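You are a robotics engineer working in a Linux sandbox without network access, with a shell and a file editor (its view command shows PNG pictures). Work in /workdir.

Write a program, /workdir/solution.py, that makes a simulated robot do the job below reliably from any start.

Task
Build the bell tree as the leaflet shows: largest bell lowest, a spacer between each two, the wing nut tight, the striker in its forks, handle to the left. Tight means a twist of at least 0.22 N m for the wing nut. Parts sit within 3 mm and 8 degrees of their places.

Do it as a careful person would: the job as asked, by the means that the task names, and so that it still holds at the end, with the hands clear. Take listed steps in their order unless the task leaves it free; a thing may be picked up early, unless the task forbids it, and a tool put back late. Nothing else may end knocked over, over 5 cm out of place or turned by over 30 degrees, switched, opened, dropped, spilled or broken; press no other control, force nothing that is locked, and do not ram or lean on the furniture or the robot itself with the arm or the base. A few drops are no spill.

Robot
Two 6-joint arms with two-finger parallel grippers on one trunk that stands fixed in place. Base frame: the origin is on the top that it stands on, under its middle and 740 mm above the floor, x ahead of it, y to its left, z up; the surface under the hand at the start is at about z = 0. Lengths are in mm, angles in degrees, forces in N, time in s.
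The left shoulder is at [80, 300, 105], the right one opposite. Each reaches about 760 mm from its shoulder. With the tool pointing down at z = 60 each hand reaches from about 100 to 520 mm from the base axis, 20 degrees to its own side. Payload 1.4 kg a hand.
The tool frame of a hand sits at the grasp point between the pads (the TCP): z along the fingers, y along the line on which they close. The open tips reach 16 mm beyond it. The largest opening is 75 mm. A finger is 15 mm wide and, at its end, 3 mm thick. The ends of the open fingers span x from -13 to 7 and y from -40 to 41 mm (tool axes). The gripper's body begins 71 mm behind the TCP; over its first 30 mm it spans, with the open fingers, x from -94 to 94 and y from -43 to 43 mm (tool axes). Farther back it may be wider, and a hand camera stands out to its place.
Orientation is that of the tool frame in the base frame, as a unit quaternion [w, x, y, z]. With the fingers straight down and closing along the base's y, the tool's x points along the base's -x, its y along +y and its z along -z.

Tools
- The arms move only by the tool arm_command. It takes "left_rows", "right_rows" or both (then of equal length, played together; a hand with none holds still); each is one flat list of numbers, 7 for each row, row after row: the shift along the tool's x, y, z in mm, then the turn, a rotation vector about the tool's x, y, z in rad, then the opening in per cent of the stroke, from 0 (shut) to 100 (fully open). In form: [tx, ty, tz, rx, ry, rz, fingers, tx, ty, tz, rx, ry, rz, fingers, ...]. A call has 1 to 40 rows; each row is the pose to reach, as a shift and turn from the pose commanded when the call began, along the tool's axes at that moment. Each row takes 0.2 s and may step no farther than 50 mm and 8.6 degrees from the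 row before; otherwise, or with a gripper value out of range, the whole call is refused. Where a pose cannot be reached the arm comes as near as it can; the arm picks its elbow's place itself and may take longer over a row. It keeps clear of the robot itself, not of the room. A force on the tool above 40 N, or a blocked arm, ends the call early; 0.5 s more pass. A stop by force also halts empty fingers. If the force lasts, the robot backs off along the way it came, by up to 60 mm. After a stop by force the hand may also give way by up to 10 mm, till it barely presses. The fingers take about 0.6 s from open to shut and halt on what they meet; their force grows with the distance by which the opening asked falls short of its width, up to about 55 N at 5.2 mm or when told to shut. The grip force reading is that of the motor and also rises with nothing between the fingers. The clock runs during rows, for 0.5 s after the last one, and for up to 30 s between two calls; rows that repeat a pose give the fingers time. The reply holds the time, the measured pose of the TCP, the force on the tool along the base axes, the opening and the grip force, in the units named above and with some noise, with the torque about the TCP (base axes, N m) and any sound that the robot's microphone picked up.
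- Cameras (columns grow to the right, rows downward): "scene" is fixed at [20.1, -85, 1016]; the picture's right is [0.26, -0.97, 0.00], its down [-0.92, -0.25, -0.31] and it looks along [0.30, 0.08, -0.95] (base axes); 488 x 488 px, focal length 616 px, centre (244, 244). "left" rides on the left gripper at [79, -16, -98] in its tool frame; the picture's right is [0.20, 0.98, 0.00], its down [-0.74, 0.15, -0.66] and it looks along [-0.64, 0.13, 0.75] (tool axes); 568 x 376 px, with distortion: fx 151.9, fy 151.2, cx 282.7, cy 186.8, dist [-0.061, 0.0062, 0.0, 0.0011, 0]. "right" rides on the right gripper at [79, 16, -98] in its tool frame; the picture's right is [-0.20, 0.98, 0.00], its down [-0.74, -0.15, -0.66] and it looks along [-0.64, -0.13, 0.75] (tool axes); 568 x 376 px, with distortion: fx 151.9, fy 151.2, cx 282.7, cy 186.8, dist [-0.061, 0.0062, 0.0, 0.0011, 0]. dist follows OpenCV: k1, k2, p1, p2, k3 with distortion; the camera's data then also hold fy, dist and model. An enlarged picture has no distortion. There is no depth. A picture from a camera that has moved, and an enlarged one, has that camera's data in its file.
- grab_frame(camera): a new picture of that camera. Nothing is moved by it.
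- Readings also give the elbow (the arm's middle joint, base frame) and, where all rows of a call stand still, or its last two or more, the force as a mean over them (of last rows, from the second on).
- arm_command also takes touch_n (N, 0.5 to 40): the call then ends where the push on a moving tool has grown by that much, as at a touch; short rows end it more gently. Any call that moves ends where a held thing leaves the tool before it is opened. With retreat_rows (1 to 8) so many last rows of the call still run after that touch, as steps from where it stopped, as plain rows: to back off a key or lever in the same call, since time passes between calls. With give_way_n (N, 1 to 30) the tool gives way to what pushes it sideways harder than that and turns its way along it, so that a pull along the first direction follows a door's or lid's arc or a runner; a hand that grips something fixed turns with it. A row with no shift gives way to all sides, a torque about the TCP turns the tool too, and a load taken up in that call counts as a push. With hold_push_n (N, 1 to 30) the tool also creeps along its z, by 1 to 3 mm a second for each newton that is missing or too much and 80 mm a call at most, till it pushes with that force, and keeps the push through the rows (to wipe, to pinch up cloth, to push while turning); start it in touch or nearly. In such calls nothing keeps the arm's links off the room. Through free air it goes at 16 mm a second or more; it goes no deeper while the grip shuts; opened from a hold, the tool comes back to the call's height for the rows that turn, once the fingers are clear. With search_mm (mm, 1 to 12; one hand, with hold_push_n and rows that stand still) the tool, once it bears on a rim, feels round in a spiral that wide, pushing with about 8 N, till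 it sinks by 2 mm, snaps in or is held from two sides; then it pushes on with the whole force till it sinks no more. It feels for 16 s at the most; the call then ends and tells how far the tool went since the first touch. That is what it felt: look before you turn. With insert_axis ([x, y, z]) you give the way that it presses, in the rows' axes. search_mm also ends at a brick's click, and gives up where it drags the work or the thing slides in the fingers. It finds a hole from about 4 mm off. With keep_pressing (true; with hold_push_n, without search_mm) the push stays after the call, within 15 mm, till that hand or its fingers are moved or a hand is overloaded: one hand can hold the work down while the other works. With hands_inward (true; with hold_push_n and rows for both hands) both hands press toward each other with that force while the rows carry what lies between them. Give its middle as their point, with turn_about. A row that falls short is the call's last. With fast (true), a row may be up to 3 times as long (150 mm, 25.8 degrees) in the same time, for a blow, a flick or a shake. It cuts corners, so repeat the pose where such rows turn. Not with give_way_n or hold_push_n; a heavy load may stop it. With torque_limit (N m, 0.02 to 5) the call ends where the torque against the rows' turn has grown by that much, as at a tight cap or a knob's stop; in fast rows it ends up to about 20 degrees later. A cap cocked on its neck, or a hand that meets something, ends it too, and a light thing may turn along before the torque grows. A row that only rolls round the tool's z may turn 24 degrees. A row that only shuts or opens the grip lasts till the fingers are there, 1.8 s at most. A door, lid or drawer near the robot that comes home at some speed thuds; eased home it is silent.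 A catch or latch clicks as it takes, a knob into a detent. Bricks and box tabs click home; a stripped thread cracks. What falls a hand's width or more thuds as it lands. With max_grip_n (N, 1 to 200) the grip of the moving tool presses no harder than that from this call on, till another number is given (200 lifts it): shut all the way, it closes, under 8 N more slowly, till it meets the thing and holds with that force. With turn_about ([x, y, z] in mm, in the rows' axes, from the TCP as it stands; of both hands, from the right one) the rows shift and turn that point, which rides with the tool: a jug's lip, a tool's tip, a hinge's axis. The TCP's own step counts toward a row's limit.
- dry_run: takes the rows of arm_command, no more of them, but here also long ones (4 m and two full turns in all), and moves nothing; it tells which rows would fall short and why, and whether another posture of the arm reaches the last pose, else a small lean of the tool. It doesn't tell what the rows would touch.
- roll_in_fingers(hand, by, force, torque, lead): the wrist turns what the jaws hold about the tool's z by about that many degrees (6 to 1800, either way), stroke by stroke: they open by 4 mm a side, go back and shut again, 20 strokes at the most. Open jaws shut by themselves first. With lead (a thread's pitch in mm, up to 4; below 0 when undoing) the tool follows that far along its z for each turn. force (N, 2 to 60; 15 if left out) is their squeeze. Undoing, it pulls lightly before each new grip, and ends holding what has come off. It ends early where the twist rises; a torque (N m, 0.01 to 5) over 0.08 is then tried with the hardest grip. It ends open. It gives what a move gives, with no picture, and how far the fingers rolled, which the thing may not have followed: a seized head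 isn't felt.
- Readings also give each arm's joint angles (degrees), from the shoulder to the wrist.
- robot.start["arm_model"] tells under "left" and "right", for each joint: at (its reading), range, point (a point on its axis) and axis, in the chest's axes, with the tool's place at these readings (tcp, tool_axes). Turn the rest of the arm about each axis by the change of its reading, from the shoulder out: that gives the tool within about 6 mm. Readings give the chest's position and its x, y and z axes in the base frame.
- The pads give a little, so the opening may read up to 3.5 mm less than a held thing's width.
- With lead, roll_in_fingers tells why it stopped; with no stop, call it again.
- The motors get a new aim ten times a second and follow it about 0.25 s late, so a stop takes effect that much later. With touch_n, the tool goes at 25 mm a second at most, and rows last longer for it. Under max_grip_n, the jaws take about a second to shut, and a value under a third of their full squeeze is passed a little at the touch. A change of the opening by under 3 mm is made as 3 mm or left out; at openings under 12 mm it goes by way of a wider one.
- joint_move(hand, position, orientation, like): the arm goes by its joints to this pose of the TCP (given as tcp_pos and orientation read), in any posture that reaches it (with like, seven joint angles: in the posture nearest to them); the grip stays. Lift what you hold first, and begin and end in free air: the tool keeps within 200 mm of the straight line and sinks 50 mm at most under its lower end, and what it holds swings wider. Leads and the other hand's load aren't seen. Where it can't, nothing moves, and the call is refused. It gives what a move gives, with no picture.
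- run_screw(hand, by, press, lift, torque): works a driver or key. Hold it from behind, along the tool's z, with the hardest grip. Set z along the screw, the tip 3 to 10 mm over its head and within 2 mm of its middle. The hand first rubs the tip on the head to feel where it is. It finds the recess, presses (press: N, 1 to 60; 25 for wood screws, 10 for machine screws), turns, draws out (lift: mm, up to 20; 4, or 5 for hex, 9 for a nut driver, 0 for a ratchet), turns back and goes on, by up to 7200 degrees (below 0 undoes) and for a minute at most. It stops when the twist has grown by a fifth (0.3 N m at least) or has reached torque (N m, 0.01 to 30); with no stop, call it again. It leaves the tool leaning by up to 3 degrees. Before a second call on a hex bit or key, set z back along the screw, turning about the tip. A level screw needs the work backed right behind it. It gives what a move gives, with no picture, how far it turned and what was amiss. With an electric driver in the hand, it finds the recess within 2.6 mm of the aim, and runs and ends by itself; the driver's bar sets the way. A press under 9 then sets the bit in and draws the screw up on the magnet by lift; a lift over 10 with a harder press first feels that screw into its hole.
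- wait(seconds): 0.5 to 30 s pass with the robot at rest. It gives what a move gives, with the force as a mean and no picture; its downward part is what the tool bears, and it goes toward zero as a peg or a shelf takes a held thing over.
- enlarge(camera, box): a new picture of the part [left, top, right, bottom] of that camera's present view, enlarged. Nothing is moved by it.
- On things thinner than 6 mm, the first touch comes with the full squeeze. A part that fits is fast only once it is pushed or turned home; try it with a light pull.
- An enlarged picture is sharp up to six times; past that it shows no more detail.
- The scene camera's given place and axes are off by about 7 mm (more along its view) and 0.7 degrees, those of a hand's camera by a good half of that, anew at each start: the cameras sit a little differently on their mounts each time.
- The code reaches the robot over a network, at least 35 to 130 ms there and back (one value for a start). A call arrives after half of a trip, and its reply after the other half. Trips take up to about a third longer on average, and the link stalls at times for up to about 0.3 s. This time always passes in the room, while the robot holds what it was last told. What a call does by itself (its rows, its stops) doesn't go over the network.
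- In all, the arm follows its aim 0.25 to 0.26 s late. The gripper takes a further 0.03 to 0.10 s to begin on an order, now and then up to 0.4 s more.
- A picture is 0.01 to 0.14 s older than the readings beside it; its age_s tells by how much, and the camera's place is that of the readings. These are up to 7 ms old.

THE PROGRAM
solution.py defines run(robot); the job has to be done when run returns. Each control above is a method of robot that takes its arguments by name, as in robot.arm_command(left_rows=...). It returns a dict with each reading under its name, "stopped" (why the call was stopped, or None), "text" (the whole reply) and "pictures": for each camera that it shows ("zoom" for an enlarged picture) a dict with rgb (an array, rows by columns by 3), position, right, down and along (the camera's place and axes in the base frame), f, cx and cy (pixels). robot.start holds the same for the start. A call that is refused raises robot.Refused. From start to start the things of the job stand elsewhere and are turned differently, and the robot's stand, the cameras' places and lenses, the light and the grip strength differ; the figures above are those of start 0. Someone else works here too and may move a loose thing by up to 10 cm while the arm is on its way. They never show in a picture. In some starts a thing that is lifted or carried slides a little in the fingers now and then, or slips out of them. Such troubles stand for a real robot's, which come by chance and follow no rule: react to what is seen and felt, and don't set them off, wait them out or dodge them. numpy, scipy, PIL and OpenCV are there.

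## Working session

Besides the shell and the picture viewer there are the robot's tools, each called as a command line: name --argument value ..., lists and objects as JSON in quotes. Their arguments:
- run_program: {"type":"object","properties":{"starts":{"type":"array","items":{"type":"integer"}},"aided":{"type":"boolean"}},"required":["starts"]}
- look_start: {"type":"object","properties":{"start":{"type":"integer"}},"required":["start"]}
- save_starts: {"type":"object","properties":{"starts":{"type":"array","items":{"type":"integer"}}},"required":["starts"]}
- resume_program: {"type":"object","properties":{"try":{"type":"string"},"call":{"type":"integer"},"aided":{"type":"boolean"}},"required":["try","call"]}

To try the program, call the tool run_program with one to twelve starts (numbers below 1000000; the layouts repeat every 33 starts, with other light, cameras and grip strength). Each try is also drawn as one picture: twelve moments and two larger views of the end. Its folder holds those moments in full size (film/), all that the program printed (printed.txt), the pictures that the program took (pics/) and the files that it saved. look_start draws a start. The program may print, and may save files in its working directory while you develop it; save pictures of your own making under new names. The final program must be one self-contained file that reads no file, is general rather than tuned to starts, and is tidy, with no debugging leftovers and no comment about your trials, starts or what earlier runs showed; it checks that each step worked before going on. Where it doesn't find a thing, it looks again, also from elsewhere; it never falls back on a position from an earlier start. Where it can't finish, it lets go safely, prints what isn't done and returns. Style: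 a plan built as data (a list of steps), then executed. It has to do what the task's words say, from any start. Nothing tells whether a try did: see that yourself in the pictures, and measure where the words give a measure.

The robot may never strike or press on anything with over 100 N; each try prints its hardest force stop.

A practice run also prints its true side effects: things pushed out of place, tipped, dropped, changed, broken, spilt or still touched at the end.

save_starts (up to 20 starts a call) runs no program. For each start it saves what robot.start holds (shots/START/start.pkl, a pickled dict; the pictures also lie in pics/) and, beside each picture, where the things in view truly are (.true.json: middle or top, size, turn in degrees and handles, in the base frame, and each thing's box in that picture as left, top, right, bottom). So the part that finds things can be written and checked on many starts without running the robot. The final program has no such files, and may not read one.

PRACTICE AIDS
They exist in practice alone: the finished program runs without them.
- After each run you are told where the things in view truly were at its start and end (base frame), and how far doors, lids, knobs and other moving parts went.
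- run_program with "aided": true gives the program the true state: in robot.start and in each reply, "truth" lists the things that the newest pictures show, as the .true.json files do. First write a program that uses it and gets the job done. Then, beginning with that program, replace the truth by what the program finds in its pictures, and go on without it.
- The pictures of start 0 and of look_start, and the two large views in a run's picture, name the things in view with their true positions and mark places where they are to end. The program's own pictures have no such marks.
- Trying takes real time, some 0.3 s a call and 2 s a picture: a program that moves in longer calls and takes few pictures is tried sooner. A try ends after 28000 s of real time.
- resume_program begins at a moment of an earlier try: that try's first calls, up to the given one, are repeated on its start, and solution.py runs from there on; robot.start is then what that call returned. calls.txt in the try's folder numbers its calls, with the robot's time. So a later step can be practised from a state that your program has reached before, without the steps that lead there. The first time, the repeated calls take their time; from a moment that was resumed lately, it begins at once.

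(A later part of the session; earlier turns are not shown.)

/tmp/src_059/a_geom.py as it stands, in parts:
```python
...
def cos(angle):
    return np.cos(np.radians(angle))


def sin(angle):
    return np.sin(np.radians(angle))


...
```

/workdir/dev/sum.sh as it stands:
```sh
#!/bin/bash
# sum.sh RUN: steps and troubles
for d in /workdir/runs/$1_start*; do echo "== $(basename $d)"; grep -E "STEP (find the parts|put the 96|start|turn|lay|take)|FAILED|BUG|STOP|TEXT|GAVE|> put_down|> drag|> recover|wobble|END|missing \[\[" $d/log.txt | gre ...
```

run_program --starts '[295,266,271,274,275,276,278,279,281,282,293,297]'

```text
start 295: the program ran to its end; ended at 1776 s after 1233 calls; force stops 0; side effects: none; picture: runs/060_start295/film.png
truly, at the start (base frame, mm): bell tree stand middle [419.0, -249.0, 89.0], turned -61.0 degrees; cup bell middle [666.0, -256.0, 18.0], turned -40.0 degrees; spacer middle [278.0, -306.0, 5.0], turned 158.0 degrees; cup bell middle [285.0, 123.0, 17.0], turned -39.0 degrees; spacer middle [313.0, -128.0, 5.0], turned 84.0 degrees; cup bell middle [647.0, -425.0, 16.0], turned -55.0 degrees; spacer middle [267.0, -40.0, 5.0], turned -74.0 degrees; cup bell middle [370.0, -26.0, 15.0], turned -50.0 degrees; spacer middle [104.0, -140.0, 5.0], turned -37.0 degrees; cup bell middle [778.0, -324.0, 14.0], turned -33.0 degrees; spacer middle [226.0, 46.0, 5.0], turned -12.0 degrees; cup bell middle [555.0, -326.0, 13.0], turned -40.0 degrees; striker middle [366.0, -425.0, 7.0], turned -70.0 degrees; wing nut middle [246.0, -202.0, 9.0], turned 30.0 degrees; leaflet middle [706.0, 3.0, 133.0], turned -51.0 degrees
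truly, at the end (base frame, mm): bell tree stand middle [419.0, -249.0, 89.0], turned -61.0 degrees; cup bell middle [431.0, -243.0, 43.0], turned -70.0 degrees; cup bell middle [431.0, -243.0, 65.0], turned -91.0 degrees; cup bell middle [432.0, -243.0, 87.0], turned -78.0 degrees; cup bell middle [431.0, -242.0, 109.0], turned -58.0 degrees; cup bell middle [431.0, -243.0, 131.0], turned -65.0 degrees; cup bell middle [431.0, -243.0, 153.0], turned -114.0 degrees; striker middle [370.0, -267.0, 32.0], turned -61.0 degrees; wing nut middle [431.0, -243.0, 176.0], turned -5.0 degrees
The bell tree is built.

start 266: the program ran to its end; ended at 1807 s after 1144 calls; force stops 0; side effects: none; picture: runs/060_start266/film.png
truly, at the start (base frame, mm): bell tree stand middle [307.0, 116.0, 89.0], turned 98.0 degrees; cup bell middle [398.0, -62.0, 18.0], turned -79.0 degrees; spacer middle [241.0, 257.0, 5.0], turned -87.0 degrees; cup bell middle [396.0, 417.0, 17.0], turned -93.0 degrees; spacer middle [160.0, 265.0, 5.0], turned 59.0 degrees; cup bell middle [312.0, -229.0, 16.0], turned -83.0 degrees; spacer middle [327.0, 258.0, 5.0], turned -80.0 degrees; cup bell middle [411.0, 306.0, 15.0], turned -111.0 degrees; spacer middle [268.0, 332.0, 5.0], turned -84.0 degrees; cup bell middle [413.0, -257.0, 14.0], turned -72.0 degrees; spacer middle [317.0, 438.0, 5.0], turned -63.0 degrees; cup bell middle [294.0, -47.0, 13.0], turned -90.0 degrees; striker middle [194.0, -107.0, 7.0], turned -119.0 degrees; wing nut middle [288.0, 271.0, 11.0], turned -101.0 degrees; leaflet middle [594.0, 47.0, 133.0], turned -96.0 degrees
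truly, at the end (base frame, mm): bell tree stand middle [307.0, 116.0, 89.0], turned 98.0 degrees; cup bell middle [293.0, 114.0, 43.0], turned -17.0 degrees; cup bell middle [293.0, 114.0, 65.0], turned -132.0 degrees; cup bell middle [294.0, 115.0, 87.0], turned -84.0 degrees; spacer middle [294.0, 114.0, 108.0], turned -121.0 degrees; cup bell middle [293.0, 114.0, 109.0], turned -152.0 degrees; spacer middle [294.0, 114.0, 87.0], turned -179.0 degrees; cup bell middle [293.0, 114.0, 131.0], turned -104.0 degrees; spacer middle [293.0, 114.0, 66.0], turned -135.0 degrees; cup bell middle [293.0, 114.0, 153.0], turned -153.0 degrees; striker middle [360.0, 116.0, 32.0], turned 98.0 degrees; wing nut middle [293.0, 114.0, 176.0], turned -72.0 degrees; leaflet middle [594.0, 47.0, 133.0], turned -96.0 degrees
The bell tree is built.

start 271: the program ran to its end; ended at 1629 s after 1064 calls; force stops 0; side effects: none; picture: runs/060_start271/film.png
truly, at the start (base frame, mm): bell tree stand middle [338.0, -158.0, 89.0], turned -114.0 degrees; cup bell middle [556.0, -193.0, 18.0], turned -139.0 degrees; spacer middle [225.0, -39.0, 5.0], turned -31.0 degrees; cup bell middle [148.0, 134.0, 17.0], turned -11.0 degrees; spacer middle [266.0, 29.0, 5.0], turned -19.0 degrees; cup bell middle [562.0, -343.0, 16.0], turned -45.0 degrees; spacer middle [118.0, -159.0, 5.0], turned -179.0 degrees; cup bell middle [411.0, 52.0, 15.0], turned -37.0 degrees; spacer middle [145.0, -13.0, 5.0], turned -38.0 degrees; cup bell middle [689.0, -291.0, 14.0], turned -61.0 degrees; spacer middle [93.0, -18.0, 5.0], turned -65.0 degrees; cup bell middle [477.0, -263.0, 13.0], turned -177.0 degrees; striker middle [458.0, -404.0, 7.0], turned -46.0 degrees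; wing nut middle [134.0, -74.0, 11.0], turned -20.0 degrees; leaflet middle [633.0, 52.0, 133.0], turned -44.0 degrees
truly, at the end (base frame, mm): bell tree stand middle [338.0, -158.0, 89.0], turned -114.0 degrees; cup bell middle [350.0, -164.0, 43.0], turned -152.0 degrees; cup bell middle [350.0, -164.0, 65.0], turned -87.0 degrees; cup bell middle [350.0, -164.0, 87.0], turned -32.0 degrees; cup bell middle [350.0, -163.0, 109.0], turned -83.0 degrees; cup bell middle [349.0, -163.0, 131.0], turned -95.0 degrees; cup bell middle [350.0, -163.0, 153.0], turned -158.0 degrees; striker middle [293.0, -130.0, 32.0], turned -114.0 degrees; wing nut middle [350.0, -163.0, 176.0], turned -167.0 degrees
Could not yet lay the striker in its forks: the right arm was stopped on its way.
The bell tree is built.

start 274: the program ran to its end; ended at 1671 s after 1074 calls; force stops 0; side effects: none; picture: runs/060_start274/film.png
truly, at the start (base frame, mm): bell tree stand middle [313.0, -189.0, 89.0], turned 148.0 degrees; cup bell middle [553.0, -164.0, 18.0], turned -50.0 degrees; spacer middle [220.0, -82.0, 5.0], turned -174.0 degrees; cup bell middle [202.0, 148.0, 17.0], turned 145.0 degrees; spacer middle [155.0, -212.0, 5.0], turned -38.0 degrees; cup bell middle [574.0, -334.0, 16.0], turned -42.0 degrees; spacer middle [253.0, 0.0, 5.0], turned -49.0 degrees; cup bell middle [301.0, 55.0, 15.0], turned -49.0 degrees; spacer middle [70.0, -131.0, 5.0], turned -69.0 degrees; cup bell middle [650.0, -253.0, 14.0], turned -143.0 degrees; spacer middle [153.0, -33.0, 5.0], turned -71.0 degrees; cup bell middle [483.0, -278.0, 13.0], turned -61.0 degrees; striker middle [418.0, -380.0, 7.0], turned -33.0 degrees; wing nut middle [211.0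, 28.0, 11.0], turned -11.0 degrees; leaflet middle [548.0, 136.0, 133.0], turned -54.0 degrees
truly, at the end (base frame, mm): bell tree stand middle [313.0, -189.0, 89.0], turned 148.0 degrees; cup bell middle [306.0, -201.0, 43.0], turned -68.0 degrees; cup bell middle [306.0, -201.0, 65.0], turned 90.0 degrees; cup bell middle [306.0, -201.0, 87.0], turned -42.0 degrees; spacer middle [306.0, -201.0, 108.0], turned -37.0 degrees; cup bell middle [306.0, -201.0, 109.0], turned -40.0 degrees; spacer middle [306.0, -200.0, 149.0], turned -110.0 degrees; cup bell middle [306.0, -201.0, 131.0], turned -146.0 degrees; cup bell middle [306.0, -200.0, 153.0], turned -60.0 degrees; striker middle [347.0, -149.0, 32.0], turned 148.0 degrees; wing nut middle [306.0, -201.0, 176.0], turned -4.0 degrees; leaflet middle [548.0, 136.0, 133.0], turned -54.0 degrees
The bell tree is built.

start 275: the program ran to its end; ended at 1516 s after 945 calls; force stops 0; side effects: none; picture: runs/060_start275/film.png
truly, at the start (base frame, mm): bell tree stand middle [232.0, 1.0, 89.0], turned -105.0 degrees; cup bell middle [428.0, -136.0, 18.0], turned -4.0 degrees; spacer middle [347.0, 1.0, 5.0], turned -99.0 degrees; cup bell middle [489.0, 310.0, 17.0], turned -56.0 degrees; spacer middle [344.0, 144.0, 5.0], turned -96.0 degrees; cup bell middle [312.0, -303.0, 16.0], turned -92.0 degrees; spacer middle [211.0, 211.0, 5.0], turned -93.0 degrees; cup bell middle [441.0, 132.0, 15.0], turned -5.0 degrees; spacer middle [268.0, 223.0, 5.0], turned -114.0 degrees; cup bell middle [463.0, -265.0, 14.0], turned -70.0 degrees; spacer middle [322.0, 230.0, 5.0], turned -103.0 degrees; cup bell middle [324.0, -155.0, 13.0], turned -109.0 degrees; striker middle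 [150.0, -216.0, 7.0], turned -80.0 degrees; wing nut middle [282.0, 156.0, 11.0], turned -107.0 degrees; leaflet middle [637.0, -44.0, 133.0], turned -85.0 degrees
truly, at the end (base frame, mm): bell tree stand middle [232.0, 1.0, 89.0], turned -105.0 degrees; cup bell middle [244.0, -3.0, 43.0], turned 54.0 degrees; spacer middle [244.0, -2.0, 150.0], turned -87.0 degrees; cup bell middle [245.0, -3.0, 65.0], turned -135.0 degrees; spacer middle [245.0, -2.0, 129.0], turned -168.0 degrees; cup bell middle [245.0, -3.0, 87.0], turned -36.0 degrees; cup bell middle [244.0, -3.0, 109.0], turned -85.0 degrees; spacer middle [245.0, -3.0, 66.0], turned 145.0 degrees; cup bell middle [245.0, -2.0, 131.0], turned -15.0 degrees; spacer middle [244.0, -3.0, 108.0], turned -179.0 degrees; cup bell middle [244.0, -2.0, 153.0], turned -60.0 degrees; striker middle [182.0, 20.0, 32.0], turned -105.0 degrees; wing nut middle [245.0, -3.0, 176.0], turned -61.0 degrees
The bell tree is built.

start 276: the program ran to its end; ended at 1798 s after 1157 calls; force stops 0; side effects: none; picture: runs/060_start276/film.png
truly, at the start (base frame, mm): bell tree stand middle [245.0, -59.0, 89.0], turned -67.0 degrees; cup bell middle [429.0, -235.0, 18.0], turned -100.0 degrees; spacer middle [199.0, 90.0, 5.0], turned 94.0 degrees; cup bell middle [342.0, 277.0, 17.0], turned -98.0 degrees; spacer middle [267.0, 128.0, 5.0], turned -63.0 degrees; cup bell middle [306.0, -339.0, 16.0], turned -90.0 degrees; spacer middle [371.0, 61.0, 5.0], turned -60.0 degrees; cup bell middle [445.0, 136.0, 15.0], turned -100.0 degrees; spacer middle [118.0, 116.0, 5.0], turned -89.0 degrees; cup bell middle [467.0, -363.0, 14.0], turned -64.0 degrees; spacer middle [162.0,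 318.0, 5.0], turned 2.0 degrees; cup bell middle [313.0, -220.0, 13.0], turned -85.0 degrees; striker middle [220.0, -283.0, 7.0], turned -84.0 degrees; wing nut middle [324.0, 101.0, 11.0], turned -95.0 degrees; leaflet middle [633.0, -42.0, 133.0], turned -85.0 degrees
truly, at the end (base frame, mm): bell tree stand middle [245.0, -59.0, 89.0], turned -67.0 degrees; cup bell middle [258.0, -54.0, 43.0], turned -69.0 degrees; cup bell middle [258.0, -54.0, 65.0], turned 166.0 degrees; cup bell middle [258.0, -54.0, 87.0], turned -42.0 degrees; spacer middle [258.0, -54.0, 87.0], turned -71.0 degrees; cup bell middle [258.0, -54.0, 109.0], turned 176.0 degrees; cup bell middle [257.0, -54.0, 131.0], turned -19.0 degrees; cup bell middle [257.0, -54.0, 153.0], turned -40.0 degrees; striker middle [194.0, -73.0, 32.0], turned -67.0 degrees; wing nut middle [257.0, -54.0, 176.0], turned -59.0 degrees
Could not yet put a spacer on the 88 mm bell: the left hand was stopped.
The bell tree is built.

start 278: the program ran to its end; ended at 1718 s after 1106 calls; force stops 0; side effects: none; picture: runs/060_start278/film.png
truly, at the start (base frame, mm): bell tree stand middle [392.0, -124.0, 89.0], turned 23.0 degrees; cup bell middle [605.0, -189.0, 18.0], turned -46.0 degrees; spacer middle [223.0, -196.0, 5.0], turned -9.0 degrees; cup bell middle [211.0, 131.0, 17.0], turned -36.0 degrees; spacer middle [216.0, -47.0, 5.0], turned -69.0 degrees; cup bell middle [584.0, -367.0, 16.0], turned -44.0 degrees; spacer middle [197.0, -117.0, 5.0], turned -24.0 degrees; cup bell middle [370.0, 95.0, 15.0], turned -23.0 degrees; spacer middle [79.0, -56.0, 5.0], turned 121.0 degrees; cup bell middle [662.0, -318.0, 14.0], turned -45.0 degrees; spacer middle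 [122.0, 96.0, 5.0], turned -49.0 degrees; cup bell middle [486.0, -264.0, 13.0], turned -47.0 degrees; striker middle [329.0, -389.0, 7.0], turned -8.0 degrees; wing nut middle [247.0, -19.0, 11.0], turned -52.0 degrees; leaflet middle [664.0, -12.0, 133.0], turned -44.0 degrees
truly, at the end (base frame, mm): bell tree stand middle [392.0, -124.0, 89.0], turned 23.0 degrees; cup bell middle [387.0, -112.0, 43.0], turned -46.0 degrees; cup bell middle [387.0, -112.0, 65.0], turned -102.0 degrees; cup bell middle [387.0, -113.0, 87.0], turned -25.0 degrees; cup bell middle [388.0, -112.0, 109.0], turned -119.0 degrees; cup bell middle [387.0, -112.0, 131.0], turned -70.0 degrees; cup bell middle [387.0, -112.0, 153.0], turned -47.0 degrees; striker middle [406.0, -176.0, 32.0], turned 23.0 degrees; wing nut middle [387.0, -112.0, 176.0], turned -164.0 degrees
Could not yet put a spacer on the 80 mm bell: the right hand was stopped.
Could not yet put the 72 mm bell on the rod: the right hand was stopped.
The bell tree is built.

start 279: the program ran to its end; ended at 1549 s after 1085 calls; force stops 0; side effects: none; picture: runs/060_start279/film.png
truly, at the start (base frame, mm): bell tree stand middle [349.0, -166.0, 89.0], turned -62.0 degrees; cup bell middle [598.0, -185.0, 18.0], turned -42.0 degrees; spacer middle [176.0, -174.0, 5.0], turned -93.0 degrees; cup bell middle [243.0, 157.0, 17.0], turned 155.0 degrees; cup bell middle [562.0, -343.0, 16.0], turned -45.0 degrees; spacer middle [73.0, -62.0, 5.0], turned -47.0 degrees; cup bell middle [309.0, 20.0, 15.0], turned -59.0 degrees; spacer middle [87.0, -136.0, 5.0], turned -20.0 degrees; cup bell middle [644.0, -290.0, 14.0], turned -31.0 degrees; cup bell middle [497.0, -283.0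, 13.0], turned -50.0 degrees; striker middle [380.0, -415.0, 7.0], turned -63.0 degrees; wing nut middle [249.0, -39.0, 11.0], turned -51.0 degrees; leaflet middle [650.0, 39.0, 133.0], turned -38.0 degrees
truly, at the end (base frame, mm): bell tree stand middle [349.0, -166.0, 89.0], turned -62.0 degrees; cup bell middle [362.0, -159.0, 43.0], turned -57.0 degrees; cup bell middle [361.0, -160.0, 65.0], turned 79.0 degrees; cup bell middle [362.0, -160.0, 87.0], turned -52.0 degrees; cup bell middle [362.0, -159.0, 109.0], turned -54.0 degrees; cup bell middle [361.0, -160.0, 131.0], turned -31.0 degrees; cup bell middle [361.0, -159.0, 153.0], turned -41.0 degrees; striker middle [300.0, -185.0, 32.0], turned -62.0 degrees; wing nut middle [361.0, -160.0, 176.0], turned -162.0 degrees
The bell tree is built.

start 281: the program ran to its end; ended at 1475 s after 1009 calls; force stops 0; side effects: none; picture: runs/060_start281/film.png
truly, at the start (base frame, mm): bell tree stand middle [288.0, -15.0, 89.0], turned 45.0 degrees; cup bell middle [400.0, -190.0, 18.0], turned -90.0 degrees; spacer middle [275.0, 186.0, 5.0], turned -92.0 degrees; cup bell middle [348.0, 333.0, 17.0], turned -82.0 degrees; spacer middle [127.0, 111.0, 5.0], turned -59.0 degrees; cup bell middle [305.0, -304.0, 16.0], turned -90.0 degrees; spacer middle [245.0, 127.0, 5.0], turned -102.0 degrees; cup bell middle [390.0, 161.0, 15.0], turned -43.0 degrees; spacer middle [189.0, 321.0, 5.0], turned 179.0 degrees; cup bell middle [414.0, -351.0, 14.0], turned -66.0 degrees; spacer middle [230.0, 331.0, 5.0], turned -90.0 degrees; cup bell middle [305.0, -215.0, 13.0], turned -95.0 degrees; striker middle [196.0, -257.0, 7.0], turned -79.0 degrees; wing nut middle [172.0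, 176.0, 11.0], turned -77.0 degrees; leaflet middle [581.0, 17.0, 133.0], turned -92.0 degrees
truly, at the end (base frame, mm): bell tree stand middle [289.0, -15.0, 89.0], turned 45.0 degrees; cup bell middle [279.0, -5.0, 43.0], turned -68.0 degrees; spacer middle [279.0, -5.0, 87.0], turned -169.0 degrees; cup bell middle [279.0, -5.0, 65.0], turned -137.0 degrees; cup bell middle [279.0, -5.0, 87.0], turned -60.0 degrees; cup bell middle [279.0, -6.0, 109.0], turned -100.0 degrees; cup bell middle [279.0, -5.0, 131.0], turned -31.0 degrees; cup bell middle [279.0, -5.0, 153.0], turned -59.0 degrees; striker middle [320.0, -57.0, 32.0], turned 45.0 degrees; wing nut middle [279.0, -5.0, 176.0], turned -123.0 degrees
The bell tree is built.

start 282: the program ran to its end; ended at 1620 s after 1106 calls; force stops 0; side effects: none; picture: runs/060_start282/film.png
truly, at the start (base frame, mm): bell tree stand middle [321.0, -141.0, 89.0], turned -123.0 degrees; cup bell middle [579.0, -184.0, 18.0], turned -28.0 degrees; spacer middle [186.0, -103.0, 5.0], turned -26.0 degrees; cup bell middle [164.0, 140.0, 17.0], turned -120.0 degrees; spacer middle [116.0, -178.0, 5.0], turned 84.0 degrees; cup bell middle [562.0, -343.0, 16.0], turned -45.0 degrees; spacer middle [126.0, -111.0, 5.0], turned -38.0 degrees; cup bell middle [307.0, 77.0, 15.0], turned -70.0 degrees; spacer middle [103.0, -37.0, 5.0], turned -61.0 degrees; cup bell middle [641.0, -297.0, 14.0], turned -48.0 degrees; spacer middle [121.0, 53.0, 5.0], turned -47.0 degrees; cup bell middle [490.0, -270.0, 13.0], turned -45.0 degrees; striker middle [291.0, -370.0, 7.0], turned -84.0 degrees; wing nut middle [250.0, -9.0, 11.0], turned -47.0 degrees; leaflet middle [622.0, 67.0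, 133.0], turned -51.0 degrees
truly, at the end (base frame, mm): bell tree stand middle [321.0, -141.0, 89.0], turned -123.0 degrees; cup bell middle [332.0, -148.0, 43.0], turned -34.0 degrees; cup bell middle [332.0, -148.0, 65.0], turned -143.0 degrees; cup bell middle [332.0, -148.0, 87.0], turned -37.0 degrees; cup bell middle [332.0, -148.0, 109.0], turned -128.0 degrees; cup bell middle [332.0, -148.0, 131.0], turned -53.0 degrees; cup bell middle [332.0, -148.0, 153.0], turned -31.0 degrees; striker middle [280.0, -106.0, 32.0], turned -123.0 degrees; wing nut middle [332.0, -148.0, 176.0], turned -72.0 degrees
Could not yet put the 88 mm bell on the rod: the right arm was stopped on its way.
The bell tree is built.

start 293: the program ran to its end; ended at 2111 s after 1490 calls; force stops 0; side effects: none; picture: runs/060_start293/film.png
truly, at the start (base frame, mm): bell tree stand middle [407.0, -62.0, 89.0], turned -144.0 degrees; cup bell middle [576.0, -181.0, 18.0], turned -134.0 degrees; spacer middle [244.0, -75.0, 5.0], turned 50.0 degrees; cup bell middle [197.0, 136.0, 17.0], turned -54.0 degrees; spacer middle [197.0, -179.0, 5.0], turned -40.0 degrees; cup bell middle [585.0, -372.0, 16.0], turned -46.0 degrees; spacer middle [104.0, -87.0, 5.0], turned -72.0 degrees; cup bell middle [354.0, 102.0, 15.0], turned 26.0 degrees; cup bell middle [679.0, -325.0, 14.0], turned -26.0 degrees; spacer middle [41.0, 85.0, 5.0], turned 44.0 degrees; cup bell middle [345.0, -271.0, 13.0], turned 160.0 degrees; striker middle [443.0, -404.0, 7.0], turned -43.0 degrees; wing nut middle [237.0, 30.0, 11.0], turned -27.0 degrees; leaflet middle [562.0, 149.0, 133.0], turned -49.0 degrees
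truly, at the end (base frame, mm): bell tree stand middle [407.0, -62.0, 89.0], turned -144.0 degrees; cup bell middle [415.0, -73.0, 43.0], turned -142.0 degrees; cup bell middle [415.0, -74.0, 65.0], turned -123.0 degrees; cup bell middle [416.0, -74.0, 87.0], turned -35.0 degrees; cup bell middle [415.0, -74.0, 109.0], turned -25.0 degrees; cup bell middle [415.0, -74.0, 131.0], turned -47.0 degrees; cup bell middle [415.0, -74.0, 153.0], turned 174.0 degrees; striker middle [382.0, -15.0, 32.0], turned -144.0 degrees; wing nut middle [415.0, -73.0, 176.0], turned 41.0 degrees; leaflet middle [562.0, 149.0, 133.0], turned -49.0 degrees
Could not yet put a spacer on the 72 mm bell: the left hand does not get to the spacer.
Could not yet start the wing nut on the thread: the right arm was stopped on its way.
Could not yet lay the striker in its forks: the right hand was stopped.
The bell tree is built.

start 297: the program ran to its end; ended at 1944 s after 1327 calls; force stops 0; side effects: none; picture: runs/060_start297/film.png
truly, at the start (base frame, mm): bell tree stand middle [368.0, 7.0, 89.0], turned -159.0 degrees; cup bell middle [400.0, -170.0, 18.0], turned -91.0 degrees; spacer middle [152.0, 54.0, 5.0], turned -121.0 degrees; cup bell middle [427.0, 324.0, 17.0], turned -125.0 degrees; spacer middle [251.0, 159.0, 5.0], turned -77.0 degrees; cup bell middle [307.0, -288.0, 16.0], turned -7.0 degrees; spacer middle [323.0, 151.0, 5.0], turned 88.0 degrees; cup bell middle [426.0, 174.0, 15.0], turned 132.0 degrees; spacer middle [288.0, 333.0, 5.0], turned -54.0 degrees; cup bell middle [459.0, -291.0, 14.0], turned -70.0 degrees; spacer middle [110.0, 234.0, 5.0], turned -125.0 degrees; cup bell middle [299.0, -172.0, 13.0], turned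 -81.0 degrees; striker middle [160.0, -180.0, 7.0], turned -106.0 degrees; wing nut middle [186.0, 219.0, 9.0], turned 178.0 degrees; leaflet middle [598.0, 23.0, 133.0], turned -89.0 degrees
truly, at the end (base frame, mm): bell tree stand middle [368.0, 7.0, 89.0], turned -159.0 degrees; cup bell middle [373.0, -6.0, 43.0], turned -68.0 degrees; cup bell middle [373.0, -6.0, 65.0], turned -179.0 degrees; cup bell middle [373.0, -6.0, 87.0], turned 12.0 degrees; spacer middle [373.0, -6.0, 108.0], turned 20.0 degrees; cup bell middle [373.0, -6.0, 109.0], turned 63.0 degrees; spacer middle [373.0, -6.0, 129.0], turned -125.0 degrees; cup bell middle [373.0, -6.0, 131.0], turned -51.0 degrees; cup bell middle [373.0, -6.0, 153.0], turned -65.0 degrees; striker middle [356.0, 58.0, 32.0], turned -158.0 degrees; wing nut middle [373.0, -6.0, 176.0], turned -43.0 degrees
Could not yet lay the striker in its forks: the stand was not where it had been.
Could not yet lay the striker in its forks: the stand was not where it had been.
Could not yet lay the striker in its forks: the stand was not where it had been.
Could not yet lay the striker in its forks: the stand was not where it had been.
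Could not yet lay the striker in its forks: the stand was not where it had been.
The bell tree is built.
```

```bash
cd /workdir; cp -r src /tmp/src_060; dev/sum.sh 060 | grep -v "torque grew\|wobble\|^   (x\|STEP"; python3 - <<'P'
import numpy as np
D={295:((419,-249,-61),(370,-267)),266:((307,116,98),(360,116)),271:((338,-158,-114),(293,-130)),274:((313,-189,148),(347,-149)),275:((232,1,-105),(182,20)),276:((245,-59,-67),(194,-73)),278:((392,-124,23),(406,-176)),279:((349,-166,-62),(300,-185)),281:((289,-15,45),(320,-57)),282:((321,-141,-123),(280,-106)),293:((407,-62,-144),(382,-15)),297:((368,7,-159),(356,58))}
for k,((x,y,a),(u,v)) in D.items():
    a=np.radians(a); d=np.array([u-x,v-y]); print(k, np.round([d@[np.cos(a),np.sin(a)]+7.5, d@[-np.sin(a),np.cos(a)]+52.5],1))
P
for d in runs/060_start*; do echo -n "$(basename $d): "; grep " twist " $d/log.txt | tail -3 | awk '{printf "%s ",$4}'; echo -n " | miss "; grep striker_miss $d/log.txt | sed 's/.*-> //' | awk '{printf "%s ",$1}'; echo; done 2>/dev/null
```

```text
== 060_start266
493 693s > put_down left
593 836s > put_down left
935 1498s  STOP stopped in row 18 (left hand): the held thing left the tool; the commanded pose is now the
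948 1517s  STOP stopped in row 20 (left hand): the held thing left the tool; the commanded pose is now the
974 1556s  STOP stopped in row 19 (left hand): the held thing left the tool; the commanded pose is now the
987 1574s  STOP stopped in row 16 (left hand): the held thing left the tool; the commanded pose is now the
1000 1592s  STOP stopped in row 20 (left hand): the held thing left the tool; the commanded pose is now the
1014 1612s  STOP stopped in row 15 (left hand): the held thing left the tool; the commanded pose is now the
1052 1660s > put_down left
1144 1807s END cpu 414
== 060_start271
954 1447s > put_down right
981 1494s STOP stopped in row 27 (right hand): the held thing left the tool; the commanded pose is now th
981 1494s FAILED the right arm was stopped on its way
1064 1629s END cpu 381
== 060_start274
1074 1671s END cpu 326
== 060_start275
945 1516s END cpu 339
== 060_start276
279 376s  STOP stopped in row 5 (left hand): the held thing left the tool; the commanded pose is now the 
279 376s FAILED the left hand was stopped
616 834s > put_down left
1157 1798s END cpu 398
== 060_start278
352 479s  STOP stopped in row 5 (right hand): the held thing left the tool; the commanded pose is now the
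352 479s FAILED the right hand was stopped
424 593s  STOP stopped in row 5 (right hand): the held thing left the tool; the commanded pose is now the
424 593s FAILED the right hand was stopped
1106 1717s END cpu 338
== 060_start279
687 810s > put_down left
1085 1548s END cpu 343
== 060_start281
1009 1475s END cpu 318
== 060_start282
175 232s  STOP stopped in row 6 (right hand): the held thing left the tool; the commanded pose is now the
175 232s FAILED the right arm was stopped on its way
1106 1620s END cpu 356
== 060_start293
534 616s  TEXT left hand out of reach, approached as far as the a rm can: row 2 (row 2: the arm would meet the robot's body; short
537 618s  TEXT left hand out of reach, approached as far as the a rm can: row 1 (row 1: the arm would meet the robot's body; short
541 620s FAILED the left hand does not get to the spacer
543 622s  TEXT left hand out of reach, approached as far as the a rm can: row 1 (row 1: the arm would meet the robot's body; short
592 660s > put_down left
947 1111s  STOP stopped in row 5 (right hand): the held thing left the tool; the commanded pose is now the
947 1111s FAILED the right arm was stopped on its way
971 1153s > put_down left
1000 1201s > put_down right
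1356 1889s  STOP stopped in row 5 (right hand): the held thing left the tool; the commanded pose is now the
1356 1889s FAILED the right hand was stopped
1377 1916s > put_down right
1490 2111s END cpu 487
== 060_start295
580 697s > drag 64 mm bell<[ 787.3 -322.7   -0.4] y-0 t0> right <[ 787.2 -323.7   64.3] y-75 t110> [-85.5 -28.1  -0. ]
762 929s > put_down right
1233 1776s END cpu 394
== 060_start297
710 864s > put_down left
824 1013s > put_down left
1205 1725s > put_down left
1234 1776s FAILED the stand was not where it had been
1247 1801s FAILED the stand was not where it had been
1260 1825s FAILED the stand was not where it had been
1273 1848s FAILED the stand was not where it had been
1287 1873s FAILED the stand was not where it had been
1327 1944s END cpu 386
295 [-0.5  0.9]
266 [0.1 0. ]
271 [0.2 0. ]
274 [-0.1  0.6]
275 [ 2.1 -0.7]
276 [0.5 0.1]
278 [ 0.1 -0.8]
279 [1.3 0.3]
281 [-0.3  0.9]
282 [ 0.5 -0.9]
293 [ 0.1 -0.2]
297 [0.4 0.6]
060_start266: 0.16 0.55 0.54  | miss -2.94 -2.53 0.59 0.45 
060_start271: 0.33 0.38 0.39  | miss 3.65 3.03 -0.18 -0.10 
060_start274: 0.62 0.49 0.43  | miss 0.77 0.37 
060_start275: 0.15 0.42 0.53  | miss -3.91 -3.81 1.17 1.01 
060_start276: 0.29 0.38 0.41  | miss 4.44 4.83 0.14 -0.49 
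060_start278: 0.17 0.39 0.39  | miss -0.46 0.07 
060_start279: 0.36 0.38 0.41  | miss 2.02 2.27 1.01 0.75 
060_start281: 0.39 0.39 0.43  | miss -0.47 -0.78 
060_start282: 0.38 0.35 0.43  | miss 2.32 1.95 -0.17 -0.19 
060_start293: 0.27 0.38 0.44  | miss -2.56 -2.75 -2.88 -3.00 -0.33 -0.32 
060_start295: 0.09 0.10 0.52  | miss 1.81 1.78 4.47 4.50 -1.44 -0.57 
060_start297: 0.34 0.45 0.44  | miss -0.19 0.47 
```

```bash
cd /workdir; awk '/STEP lay/{t=1} t' runs/060_start297/log.txt | cut -c1-170 | head -120
```

```text
1186 1702s STEP lay the striker in its forks
1188 1702s > take striker<[ 159.7 -176.4    9.5] y-107 t0> left lean 5 turned 0 bank 0 short 0 at [-76.  -0.  -0.]
1190 1710s   inspect -> striker<[ 161.8 -179.1   10. ] y-107 t0> 0.98/120 
1190 1710s  confirm left striker<[ 161.8 -179.1   10. ] y-107 t0> -> True  
1191 1711s  move z28 off [ 0.5 -0.7  0.5] 0.3 deg op 33.60 F [-0.7 -1.   1.1]
1192 1711s  refit striker moved [ 2.1  1.1 -0.7] turn [-0.2 -0.   0.4] 0.97/114
1193 1713s  move z10 off [ 0.6 -1.8  0.6] 0.3 deg op 33.60 F [-0.7  0.3  0.5]
1194 1713s  refit striker moved [ 0.4  0.2 -0.6] turn [-0.  -0.   0.1] 0.99/116
1201 1720s  move z4 off [ 1.9  2.2 -0.5] 0.6 deg op 33.60 F [ 0.7 -1.6 -0.8]
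1204 1725s  move z49 off [-1.8 -1.7 -5.6] 0.6 deg op 15.50 F [ 0.3  0.4 -1.5]
1205 1725s   refit striker moved [-1.   0.1 -0.6] turn [ 0.1 -0.3  0.4] 1.00/32
1205 1725s  sight_held -> True 0.97/114 0.99/116 1.00/32 
1205 1725s > put_down left
1209 1734s  move z14 off [-0.6 -0.  -1.3] 0.2 deg op 15.50 F [ 0.2 -0.8 -2.1]
1210 1736s  move z-4 off [-3.1 -0.3  6. ] 0.7 deg op 15.50 seat [182.8 -78.7   8.6] F [-0.9 -0.2 10. ]
1213 1740s  move z47 off [0.  0.7 0.8] 0.3 deg op 33.60 F [ 0.2 -0.7 -1.1]
1214 1740s   inspect -> striker<[180.    1.5  10.4] y-68 t0> 0.98/111 
1214 1740s  confirm left striker<[180.    1.5  10.4] y-68 t0> -> True  
1214 1740s > take striker<[180.    1.5  10.4] y-68 t0> right lean 35 turned 180 bank 0 short 0 at [15.  0.  0.]
1219 1752s   inspect -> striker<[178.3  -0.2  10. ] y-68 t0> 0.94/96 
1219 1752s  confirm right striker<[178.3  -0.2  10. ] y-68 t0> -> True  
1220 1753s  move z30 off [-0.8  1.5 -1.4] 0.5 deg op 23.50 F [ 0.6 -0.6  2.7]
1221 1753s  refit striker moved [-0.9 -1.7  0.4] turn [ 0.2  0.2 -0. ] 0.85/102
1222 1755s  move z14 off [-0.8  1.8  0.1] 0.5 deg op 23.50 F [0.6 1.2 1.5]
1223 1755s  refit striker moved [ 0.8 -0.4  0.3] turn [-0.  -0.2 -0.2] 0.85/113
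1224 1757s  move z8 off [0.6 0.1 0.2] 0.2 deg op 23.50 F [-0.5  0.6  1. ]
1226 1760s  move z53 off [ 0.2 -0.3 -0.5] 0.5 deg op 4.40 F [-0.6 -0.1 -2.5]
1227 1760s   refit striker moved [ 0.4  0.2 -1.1] turn [-2.  -0.2  2.1] 0.90/93
1227 1760s  sight_held -> True 0.84/101 0.85/113 0.90/93 
1230 1766s  refit striker moved [-1.4 -0.2  1.5] turn [-0.6 -1.2 -0.4] 0.56/56
1230 1766s sight_held -> False 0.56/56 
1232 1766s sight_near -> None 0.58/205 0.52/421 
1232 1766s > find_again right
1234 1776s  fit_stand -> fit<[372.6   4.4  -1.1] y-160 t0> 0.77/229 0.76/227 0.80/166 
1234 1776s FAILED the stand was not where it had been
1234 1776s > recover
1243 1792s  refit striker moved [ 0.2 -0.3  1. ] turn [-0.3  0.6 -0.3] 0.53/53
1243 1792s sight_held -> False 0.53/53 
1245 1792s sight_near -> None 0.59/204 0.52/412 
1245 1792s > find_again right
1247 1801s  fit_stand -> fit<[373.5   2.7   0.2] y-159 t1> 0.84/275 0.84/275 0.83/194 
1247 1801s FAILED the stand was not where it had been
1247 1801s > recover
1256 1816s  refit striker moved [ 0.2 -0.1  0.3] turn [ 0.3  0.4 -0.8] 0.58/59
1256 1816s sight_held -> False 0.57/58 
1258 1816s sight_near -> None 0.59/205 0.53/417 
1258 1816s > find_again right
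1260 1825s  fit_stand -> fit<[372.5   4.2  -1.5] y-159 t1> 0.82/290 0.82/290 0.83/207 
1260 1825s FAILED the stand was not where it had been
1260 1825s > recover
1269 1839s  refit striker moved [ 0.2 -0.1  0.6] turn [-0.3  0.4 -0.4] 0.53/54
1269 1839s sight_held -> False 0.52/53 
1271 1839s sight_near -> None 0.59/202 0.51/407 
1271 1839s > find_again right
1273 1848s  fit_stand -> fit<[373.1   4.1   1.5] y-160 t0> 0.70/240 0.70/240 0.82/201 
1273 1848s FAILED the stand was not where it had been
1273 1848s > recover
1283 1865s  refit striker moved [ 0.3 -0.1  0.5] turn [-0.2  0.4 -0.5] 0.53/54
1283 1865s sight_held -> False 0.52/53 
1285 1865s sight_near -> None 0.58/203 0.52/415 
1285 1865s > find_again right
1287 1873s  fit_stand -> fit<[370.6   4.7  -1.7] y-159 t0> 0.77/240 0.77/239 0.85/181 
1287 1873s FAILED the stand was not where it had been
1287 1873s > recover
1295 1887s  refit striker moved [-1.5 -0.2  1.6] turn [-1.5 -1.3  0.1] 0.54/54
1295 1887s sight_held -> False 0.53/54 
1297 1887s sight_near -> <[367.4   7.5   0.7] y-159 t0> 0.82/661 0.82/661 
1297 1887s  seat [10.8 63.8 74.2]
1299 1892s move z46 off [ 0.5  0.5 -0.2] 0.5 deg op 4.60 F [-0.6 -1.7  0.3]
1300 1892s  refit striker moved [ 0.2 -0.2 -0.2] turn [-0.5 -0.   0.5] 0.67/68
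1300 1892s sight_held -> True 0.67/68 
1302 1892s sight_near -> <[365.7   7.8   1.6] y-158 t1> 0.72/234 0.66/482 
1302 1892s  seat [ 9.1 65.4 47.2]
1308 1900s move z39 off [-0.3  0.2 -0.7] 0.2 deg op 4.60 F [ 0.2  2.8 -0.8]
1309 1901s move z32 off [-0.6  0.5  4.9] 0.4 deg op 4.60 seat [ -6.6 -66.5  39.5] F [-0.6 -1.1  1. ]
1313 1908s move z72 off [ 1.4  0.1 -0.7] 0.8 deg op 14.70 F [-0.9 -5.9 -1.5]
1317 1920s  sight_near -> <[370.1   9.2  -0.6] y-159 t0> 0.88/652 0.88/652 
1318 1920s sight_fitted -> <[358.   60.8  32. ] y-158 t23> 0.93/132 cpu 2
1318 1920s STEP slide the striker to the middle
1321 1930s   sight_near -> <[371.1   4.1   0.9] y-159 t0> 0.94/539 0.94/539 
1322 1930s  sight_fitted -> <[359.8  56.4  33. ] y-159 t31> 0.93/154 cpu 2
1322 1930s striker_miss -> -0.19  cpu 5
1325 1938s   sight_near -> <[372.6   8.6   0.2] y-159 t0> 0.94/579 0.94/579 
1326 1938s  sight_fitted -> <[360.2  60.6  32.4] y-159 t30> 0.91/160 cpu 3
1326 1938s striker_miss -> 0.47  cpu 5
1326 1938s STEP take the hands away
1327 1944s END cpu 386
```

```bash
cd /workdir; awk '$1>=915 && $1<=1036' runs/060_start266/log.txt | grep -v "sight_near\|follow_nut" | cut -c1-150; echo; awk '/STEP turn/{t=1} /STEP lay/{t=0} t' runs/060_start295/log.txt | grep -v "sight_near\|follow_nut" | tail -22 | cut -c1-150; echo;  awk '/STEP turn/{t=1} /STEP lay/{t=0} t' runs/060_start274/log.txt | grep -v "sight_near\|follow_nut" | tail -22 | cut -c1-150
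```

```text
917 1460s swing to 19 at 19 True Mz -0.01 op 61.90 F [ 0.6  3.  -2.7] nut <[297.5 115.1 166.4] y177 t0>
920 1460s  sight_fitted -> <[295.9 114.9 166.8] y-180 t1> 0.79/100 cpu 2
921 1464s swing to 19 at 20 True Mz -0.05 op 61.90 F [ 0.5  3.2 -2.1] nut <[295.9 114.9 166.8] y177 t0>
922 1466s > turn_nut left [295.9 114.9 174.8] 50 -93.56
923 1477s  swing to -94 at -92 True Mz 0.55 op 14.80 F [-2.5 -3.4  0.4] nut <[295.9 114.9 166.8] y177 t0>
923 1477s  twist 0.55 h -92.4 op 14.80
923 1477s turn_nut -> False  
926 1483s swing to -25 at -26 True Mz -0.06 op 62.40 F [-1.3  1.7 -2.2] nut <[295.9 114.9 166.5] y-115 t0>
929 1483s  sight_fitted -> None 0.51/79 cpu 2
932 1483s  sight_fitted -> <[297.1 114.7 165.6] y106 t2> 0.84/127 cpu 3
933 1492s swing to 16 at 16 True Mz -0.05 op 62.40 F [-0.5  3.3 -1.8] nut <[297.1 114.7 165.6] y106 t0>
934 1493s > turn_nut left [297.1 114.7 173.6] 50 -93.56
935 1498s  STOP stopped in row 18 (left hand): the held thing left the tool; the commanded pose is now the
935 1498s    AT <[295.  106.2 192. ] y145 t127> q [ 42.3 -28.4 124.5  32.2  97.2   3.5] F [ 1.9 -1.   0.2] op 8.70
935 1498s  swing to -94 at -34 False Mz -0.33 op 8.70 F [ 1.9 -1.   0.2] nut <[297.1 114.7 165.6] y106 t0>
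935 1498s turn_nut -> False  
939 1503s swing to -34 at -34 True Mz 0.06 op 62.20 F [ 0.4 -1.9  0.5] nut <[297.1 114.7 165.4] y-124 t0>
942 1503s  sight_fitted -> None 0.41/62 cpu 2
945 1503s  sight_fitted -> <[299.1 115.7 167.3] y-72 t2> 0.81/114 cpu 2
946 1511s swing to 18 at 19 True Mz -0.01 op 62.20 F [ 0.4  3.  -2.4] nut <[299.1 115.7 167.3] y-72 t0>
947 1513s > turn_nut left [299.1 115.7 175.3] 50 -93.56
948 1517s  STOP stopped in row 20 (left hand): the held thing left the tool; the commanded pose is now the
948 1517s    AT <[294.4 105.2 191.4] y146 t128> q [ 41.6 -28.  124.1  32.8  95.4   3.2] F [ 0.8  0.4 -2.8] op 9.20
948 1517s  swing to -94 at -35 False Mz -0.54 op 9.20 F [ 0.8  0.4 -2.8] nut <[299.1 115.7 167.3] y-72 t0>
948 1517s turn_nut -> False  
952 1522s swing to -35 at -35 True Mz 0.01 op 62.20 F [ 1.  -2.4  1.2] nut <[299.1 115.7 167.1] y-125 t0>
955 1522s  sight_fitted -> None 0.48/76 cpu 2
958 1522s  sight_fitted -> <[298.7 116.2 167.3] y103 t1> 0.78/115 cpu 2
959 1530s swing to 13 at 13 True Mz -0.07 op 62.20 F [-0.5  1.6 -2.2] nut <[298.7 116.2 167.3] y103 t0>
960 1532s > turn_nut left [298.7 116.2 175.3] 50 -93.56
961 1536s  STOP stopped in row 16 (left hand): the torque grew by the amount asked; the commanded pose is 
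961 1536s  swing to -94 at -27 False Mz -0.53 op 9.20 F [ 1.  -0.3 -1.2] nut <[298.7 116.2 167.3] y103 t0>
961 1536s turn_nut -> False  
965 1540s swing to -27 at -27 True Mz 0.01 op 62.40 F [ 1.5 -1.   1.4] nut <[298.7 116.2 167.2] y-117 t0>
968 1540s  sight_fitted -> None 0.46/72 cpu 2
971 1540s  sight_fitted -> <[299.  115.5 168. ] y110 t3> 0.70/103 cpu 3
972 1549s swing to 20 at 20 True Mz -0.01 op 62.40 F [ 0.2  3.  -2. ] nut <[299.  115.5 168. ] y110 t0>
973 1551s > turn_nut left [299.  115.5 176. ] 50 -93.56
974 1556s  STOP stopped in row 19 (left hand): the held thing left the tool; the commanded pose is now the
974 1556s    AT <[295.8 104.6 191.9] y149 t127> q [ 43.2 -27.5 123.6  32.9  99.5   6.5] F [ 1.4  0.6 -1.2] op 8.70
974 1556s  swing to -94 at -32 False Mz -0.36 op 8.70 F [ 1.4  0.6 -1.2] nut <[299.  115.5 168. ] y110 t0>
974 1556s turn_nut -> False  
978 1560s swing to -32 at -31 True Mz 0.01 op 61.90 F [-0.1 -2.7  2.3] nut <[299.  115.5 167.8] y-122 t0>
981 1560s  sight_fitted -> None 0.45/69 cpu 2
984 1560s  sight_fitted -> <[298.2 116.1 167.3] y108 t2> 0.77/111 cpu 3
985 1569s swing to 18 at 18 True Mz -0.03 op 61.90 F [ 0.8  3.  -2.1] nut <[298.2 116.1 167.3] y108 t0>
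986 1570s > turn_nut left [298.2 116.1 175.3] 50 -93.56
987 1574s  STOP stopped in row 16 (left hand): the held thing left the tool; the commanded pose is now the
987 1574s    AT <[295.7 104.6 191.6] y156 t127> q [ 46.1 -26.8 123.1  33.7 106.5  12.6] F [ 0.5  1.4 -0.5] op 9.50
987 1574s  swing to -94 at -25 False Mz -0.54 op 9.50 F [ 0.5  1.4 -0.5] nut <[298.2 116.1 167.3] y108 t0>
987 1574s turn_nut -> False  
991 1578s swing to -25 at -25 True Mz 0.04 op 61.90 F [ 1.3 -1.8  2.6] nut <[298.2 116.1 167.2] y-115 t0>
994 1578s  sight_fitted -> None 0.52/81 
997 1578s  sight_fitted -> <[298.3 116.3 167.2] y111 t1> 0.76/111 cpu 2
998 1586s swing to 21 at 21 True Mz -0.01 op 61.90 F [-0.2  3.  -1.8] nut <[298.3 116.3 167.2] y111 t0>
999 1588s > turn_nut left [298.3 116.3 175.2] 50 -93.56
1000 1592s  STOP stopped in row 20 (left hand): the held thing left the tool; the commanded pose is now the
1000 1592s    AT <[294.2 105.6 191.5] y148 t127> q [ 42.7 -28.3 124.4  32.5  98.    5.1] F [ 1.3  1.4 -0.4] op 9.50
1000 1592s  swing to -94 at -33 False Mz -0.60 op 9.50 F [ 1.3  1.4 -0.4] nut <[298.3 116.3 167.2] y111 t0>
1000 1592s turn_nut -> False  
1004 1597s swing to -33 at -33 True Mz 0.01 op 62.20 F [ 0.4 -2.2  1.7] nut <[298.3 116.3 167. ] y-123 t0>
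1007 1597s  sight_fitted -> None 0.38/60 cpu 2
1010 1597s  sight_fitted -> <[298.7 115.9 167.3] y105 t1> 0.81/119 cpu 2
1011 1605s swing to 15 at 15 True Mz -0.03 op 62.20 F [-0.3  3.1 -2.6] nut <[298.7 115.9 167.3] y105 t0>
1013 1607s > turn_nut left [298.7 115.9 175.3] 50 -93.56
1014 1612s  STOP stopped in row 15 (left hand): the held thing left the tool; the commanded pose is now the
1014 1612s    AT <[298.6 104.1 190.2] y154 t127> q [ 45.2 -26.6 123.5  32.6 104.8  10.5] F [-0.7  0.9  0.6] op 8.70
1014 1612s  swing to -94 at -27 False Mz -0.30 op 8.70 F [-0.7  0.9  0.6] nut <[298.7 115.9 167.3] y105 t0>
1014 1612s turn_nut -> False  
1018 1617s swing to -27 at -27 True Mz 0.03 op 62.20 F [ 0.4 -1.4  1.3] nut <[298.7 115.9 167.1] y-117 t0>
1021 1617s  sight_fitted -> None 0.44/67 
1024 1617s  sight_fitted -> <[298.2 116.8 167.3] y113 t1> 0.74/107 
1025 1622s swing to -45 at -44 True Mz 0.07 op 62.20 F [-1.5  0.  -2.9] nut <[298.2 116.8 167.3] y113 t0>
1027 1625s > turn_nut left [298.2 116.8 175.3] 50 -93.56
1028 1630s  STOP stopped in row 18 (left hand): the torque grew by the amount asked; the commanded pose is 
1028 1630s  swing to -94 at -89 False Mz -0.36 op 15.10 F [2.9 0.6 0.6] nut <[298.2 116.8 167.3] y113 t0>
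1030 1632s  twist 0.54 h -91.4 op 15.10
1030 1632s turn_nut -> True  
1033 1636s move z202 off [-1.1 -0.2 -1.4] 0.5 deg op 61.60 F [-2.6 -1.2 -2.7]
1033 1636s STEP lay the striker in its forks
1033 1636s > take striker<[ 196.6 -108.1    5.9] y-119 t0> left lean 5 turned 0 bank 0 short 0 at [-76.  -0.  -0.]

1103 1560s swing to 66 at 66 True Mz 0.04 op 61.60 F [-0.9 -0.5 -1.6] nut <[ 435.3 -240.3  166.8] y-137 t0>
1104 1562s > turn_nut right [ 435.3 -240.3  174.8] 50 -47.06
1105 1571s  swing to -47 at -47 True Mz 0.09 op 14.80 F [-2.3 -3.7  0.4] nut <[ 435.3 -240.3  166.8] y-137 t0>
1105 1571s  twist 0.09 h -46.7 op 14.80
1105 1571s turn_nut -> False  
1108 1577s swing to 21 at 20 True Mz -0.05 op 62.00 F [-2.3  0.3 -0.6] nut <[ 435.3 -240.3  166.4] y-69 t0>
1111 1577s   fit_stand -> fit<[ 423.2 -250.     0.2] y-63 t0> 0.84/197 0.84/197 0.82/159 
1112 1577s  sight_fitted -> <[ 435.  -242.8  167.1] y-77 t1> 0.72/120 cpu 4
1113 1582s swing to 21 at 22 True Mz -0.05 op 62.00 F [ 1.7  1.1 -0.6] nut <[ 435.  -242.8  167.1] y-69 t0>
1116 1586s > turn_nut right [ 435.  -242.8  175.1] 50 -47.06
1117 1592s  swing to -47 at -47 True Mz 0.10 op 41.00 F [-3.9 -1.  -0.2] nut <[ 435.  -242.8  167.1] y-69 t0>
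1117 1592s  twist 0.10 h -46.8 op 41.00
1117 1592s turn_nut -> False  
1120 1600s swing to 66 at 65 True Mz -0.04 op 61.60 F [-3.2  1.3 -1.6] nut <[ 435.  -242.8  166.8] y-137 t0>
1123 1600s  sight_fitted -> <[ 434.7 -241.9  166.5] y-135 t1> 0.92/111 cpu 2
1124 1603s swing to 66 at 66 True Mz -0.02 op 61.60 F [-0.4 -0.4  0.3] nut <[ 434.7 -241.9  166.5] y-137 t0>
1125 1605s > turn_nut right [ 434.7 -241.9  174.5] 50 -47.06
1126 1611s  STOP stopped in row 21 (right hand): the torque grew by the amount asked; the commanded pose is
1126 1611s  swing to -47 at 15 False Mz -0.17 op 14.80 F [2.1 1.2 0.2] nut <[ 434.7 -241.9  166.5] y-137 t0>
1128 1613s  twist 0.52 h 13.6 op 14.80
1128 1613s turn_nut -> True  
1131 1618s move z203 off [0.5 0.5 3.3] 1.0 deg op 62.00 F [ 1.2  0.8 -1.8]

999 1537s swing to 38 at 39 True Mz -0.02 op 62.40 F [1.4 0.5 1.6] nut <[ 309.3 -202.6  166.2] y-52 t0>
1000 1538s > turn_nut right [ 309.3 -202.6  174.2] 50 -30.04
1001 1544s  swing to -30 at -29 True Mz 0.24 op 41.00 F [ 1.1 -1.8 -1.7] nut <[ 309.3 -202.6  166.2] y-52 t0>
1001 1544s  twist 0.24 h -28.6 op 41.00
1001 1544s turn_nut -> False  
1004 1552s swing to 39 at 39 True Mz -0.02 op 62.00 F [-1.3  1.3 -2.8] nut <[ 309.3 -202.6  166. ] y-119 t0>
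1007 1552s  sight_fitted -> <[ 309.1 -202.6  165.3] y-116 t1> 0.82/98 cpu 2
1008 1556s swing to 39 at 39 True Mz -0.01 op 62.00 F [-0.7  0.4 -2.3] nut <[ 309.1 -202.6  165.3] y-119 t0>
1009 1558s > turn_nut right [ 309.1 -202.6  173.3] 50 -30.04
1010 1566s  swing to -30 at -28 True Mz 0.62 op 15.00 F [ 1.6 -3.6 -0.1] nut <[ 309.1 -202.6  165.3] y-119 t0>
1010 1566s  twist 0.62 h -28.4 op 15.00
1010 1566s turn_nut -> False  
1013 1572s swing to 17 at 17 True Mz -0.06 op 61.80 F [0.1 1.6 2. ] nut <[ 309.1 -202.6  165.1] y174 t0>
1016 1572s  sight_fitted -> <[ 308.5 -202.3  166.9] y170 t1> 0.86/95 
1017 1576s swing to 17 at 17 True Mz 0.05 op 61.80 F [-0.5 -1.6 -3.1] nut <[ 308.5 -202.3  166.9] y174 t0>
1018 1577s > turn_nut right [ 308.5 -202.3  174.9] 50 -30.04
1019 1578s  STOP stopped in row 4 (right hand): the torque grew by the amount asked; the commanded pose is 
1019 1578s  swing to -30 at 15 False Mz -0.03 op 15.00 F [-1.1  0.4  1.1] nut <[ 308.5 -202.3  166.9] y174 t0>
1021 1581s  twist 0.49 h 14.2 op 15.00
1022 1582s  twist 0.43 h 11.3 op 15.20
1022 1582s turn_nut -> True  
1025 1586s move z203 off [0.7 1.7 1. ] 0.6 deg op 61.60 F [ 1.1 -1.5 -2.6]
```

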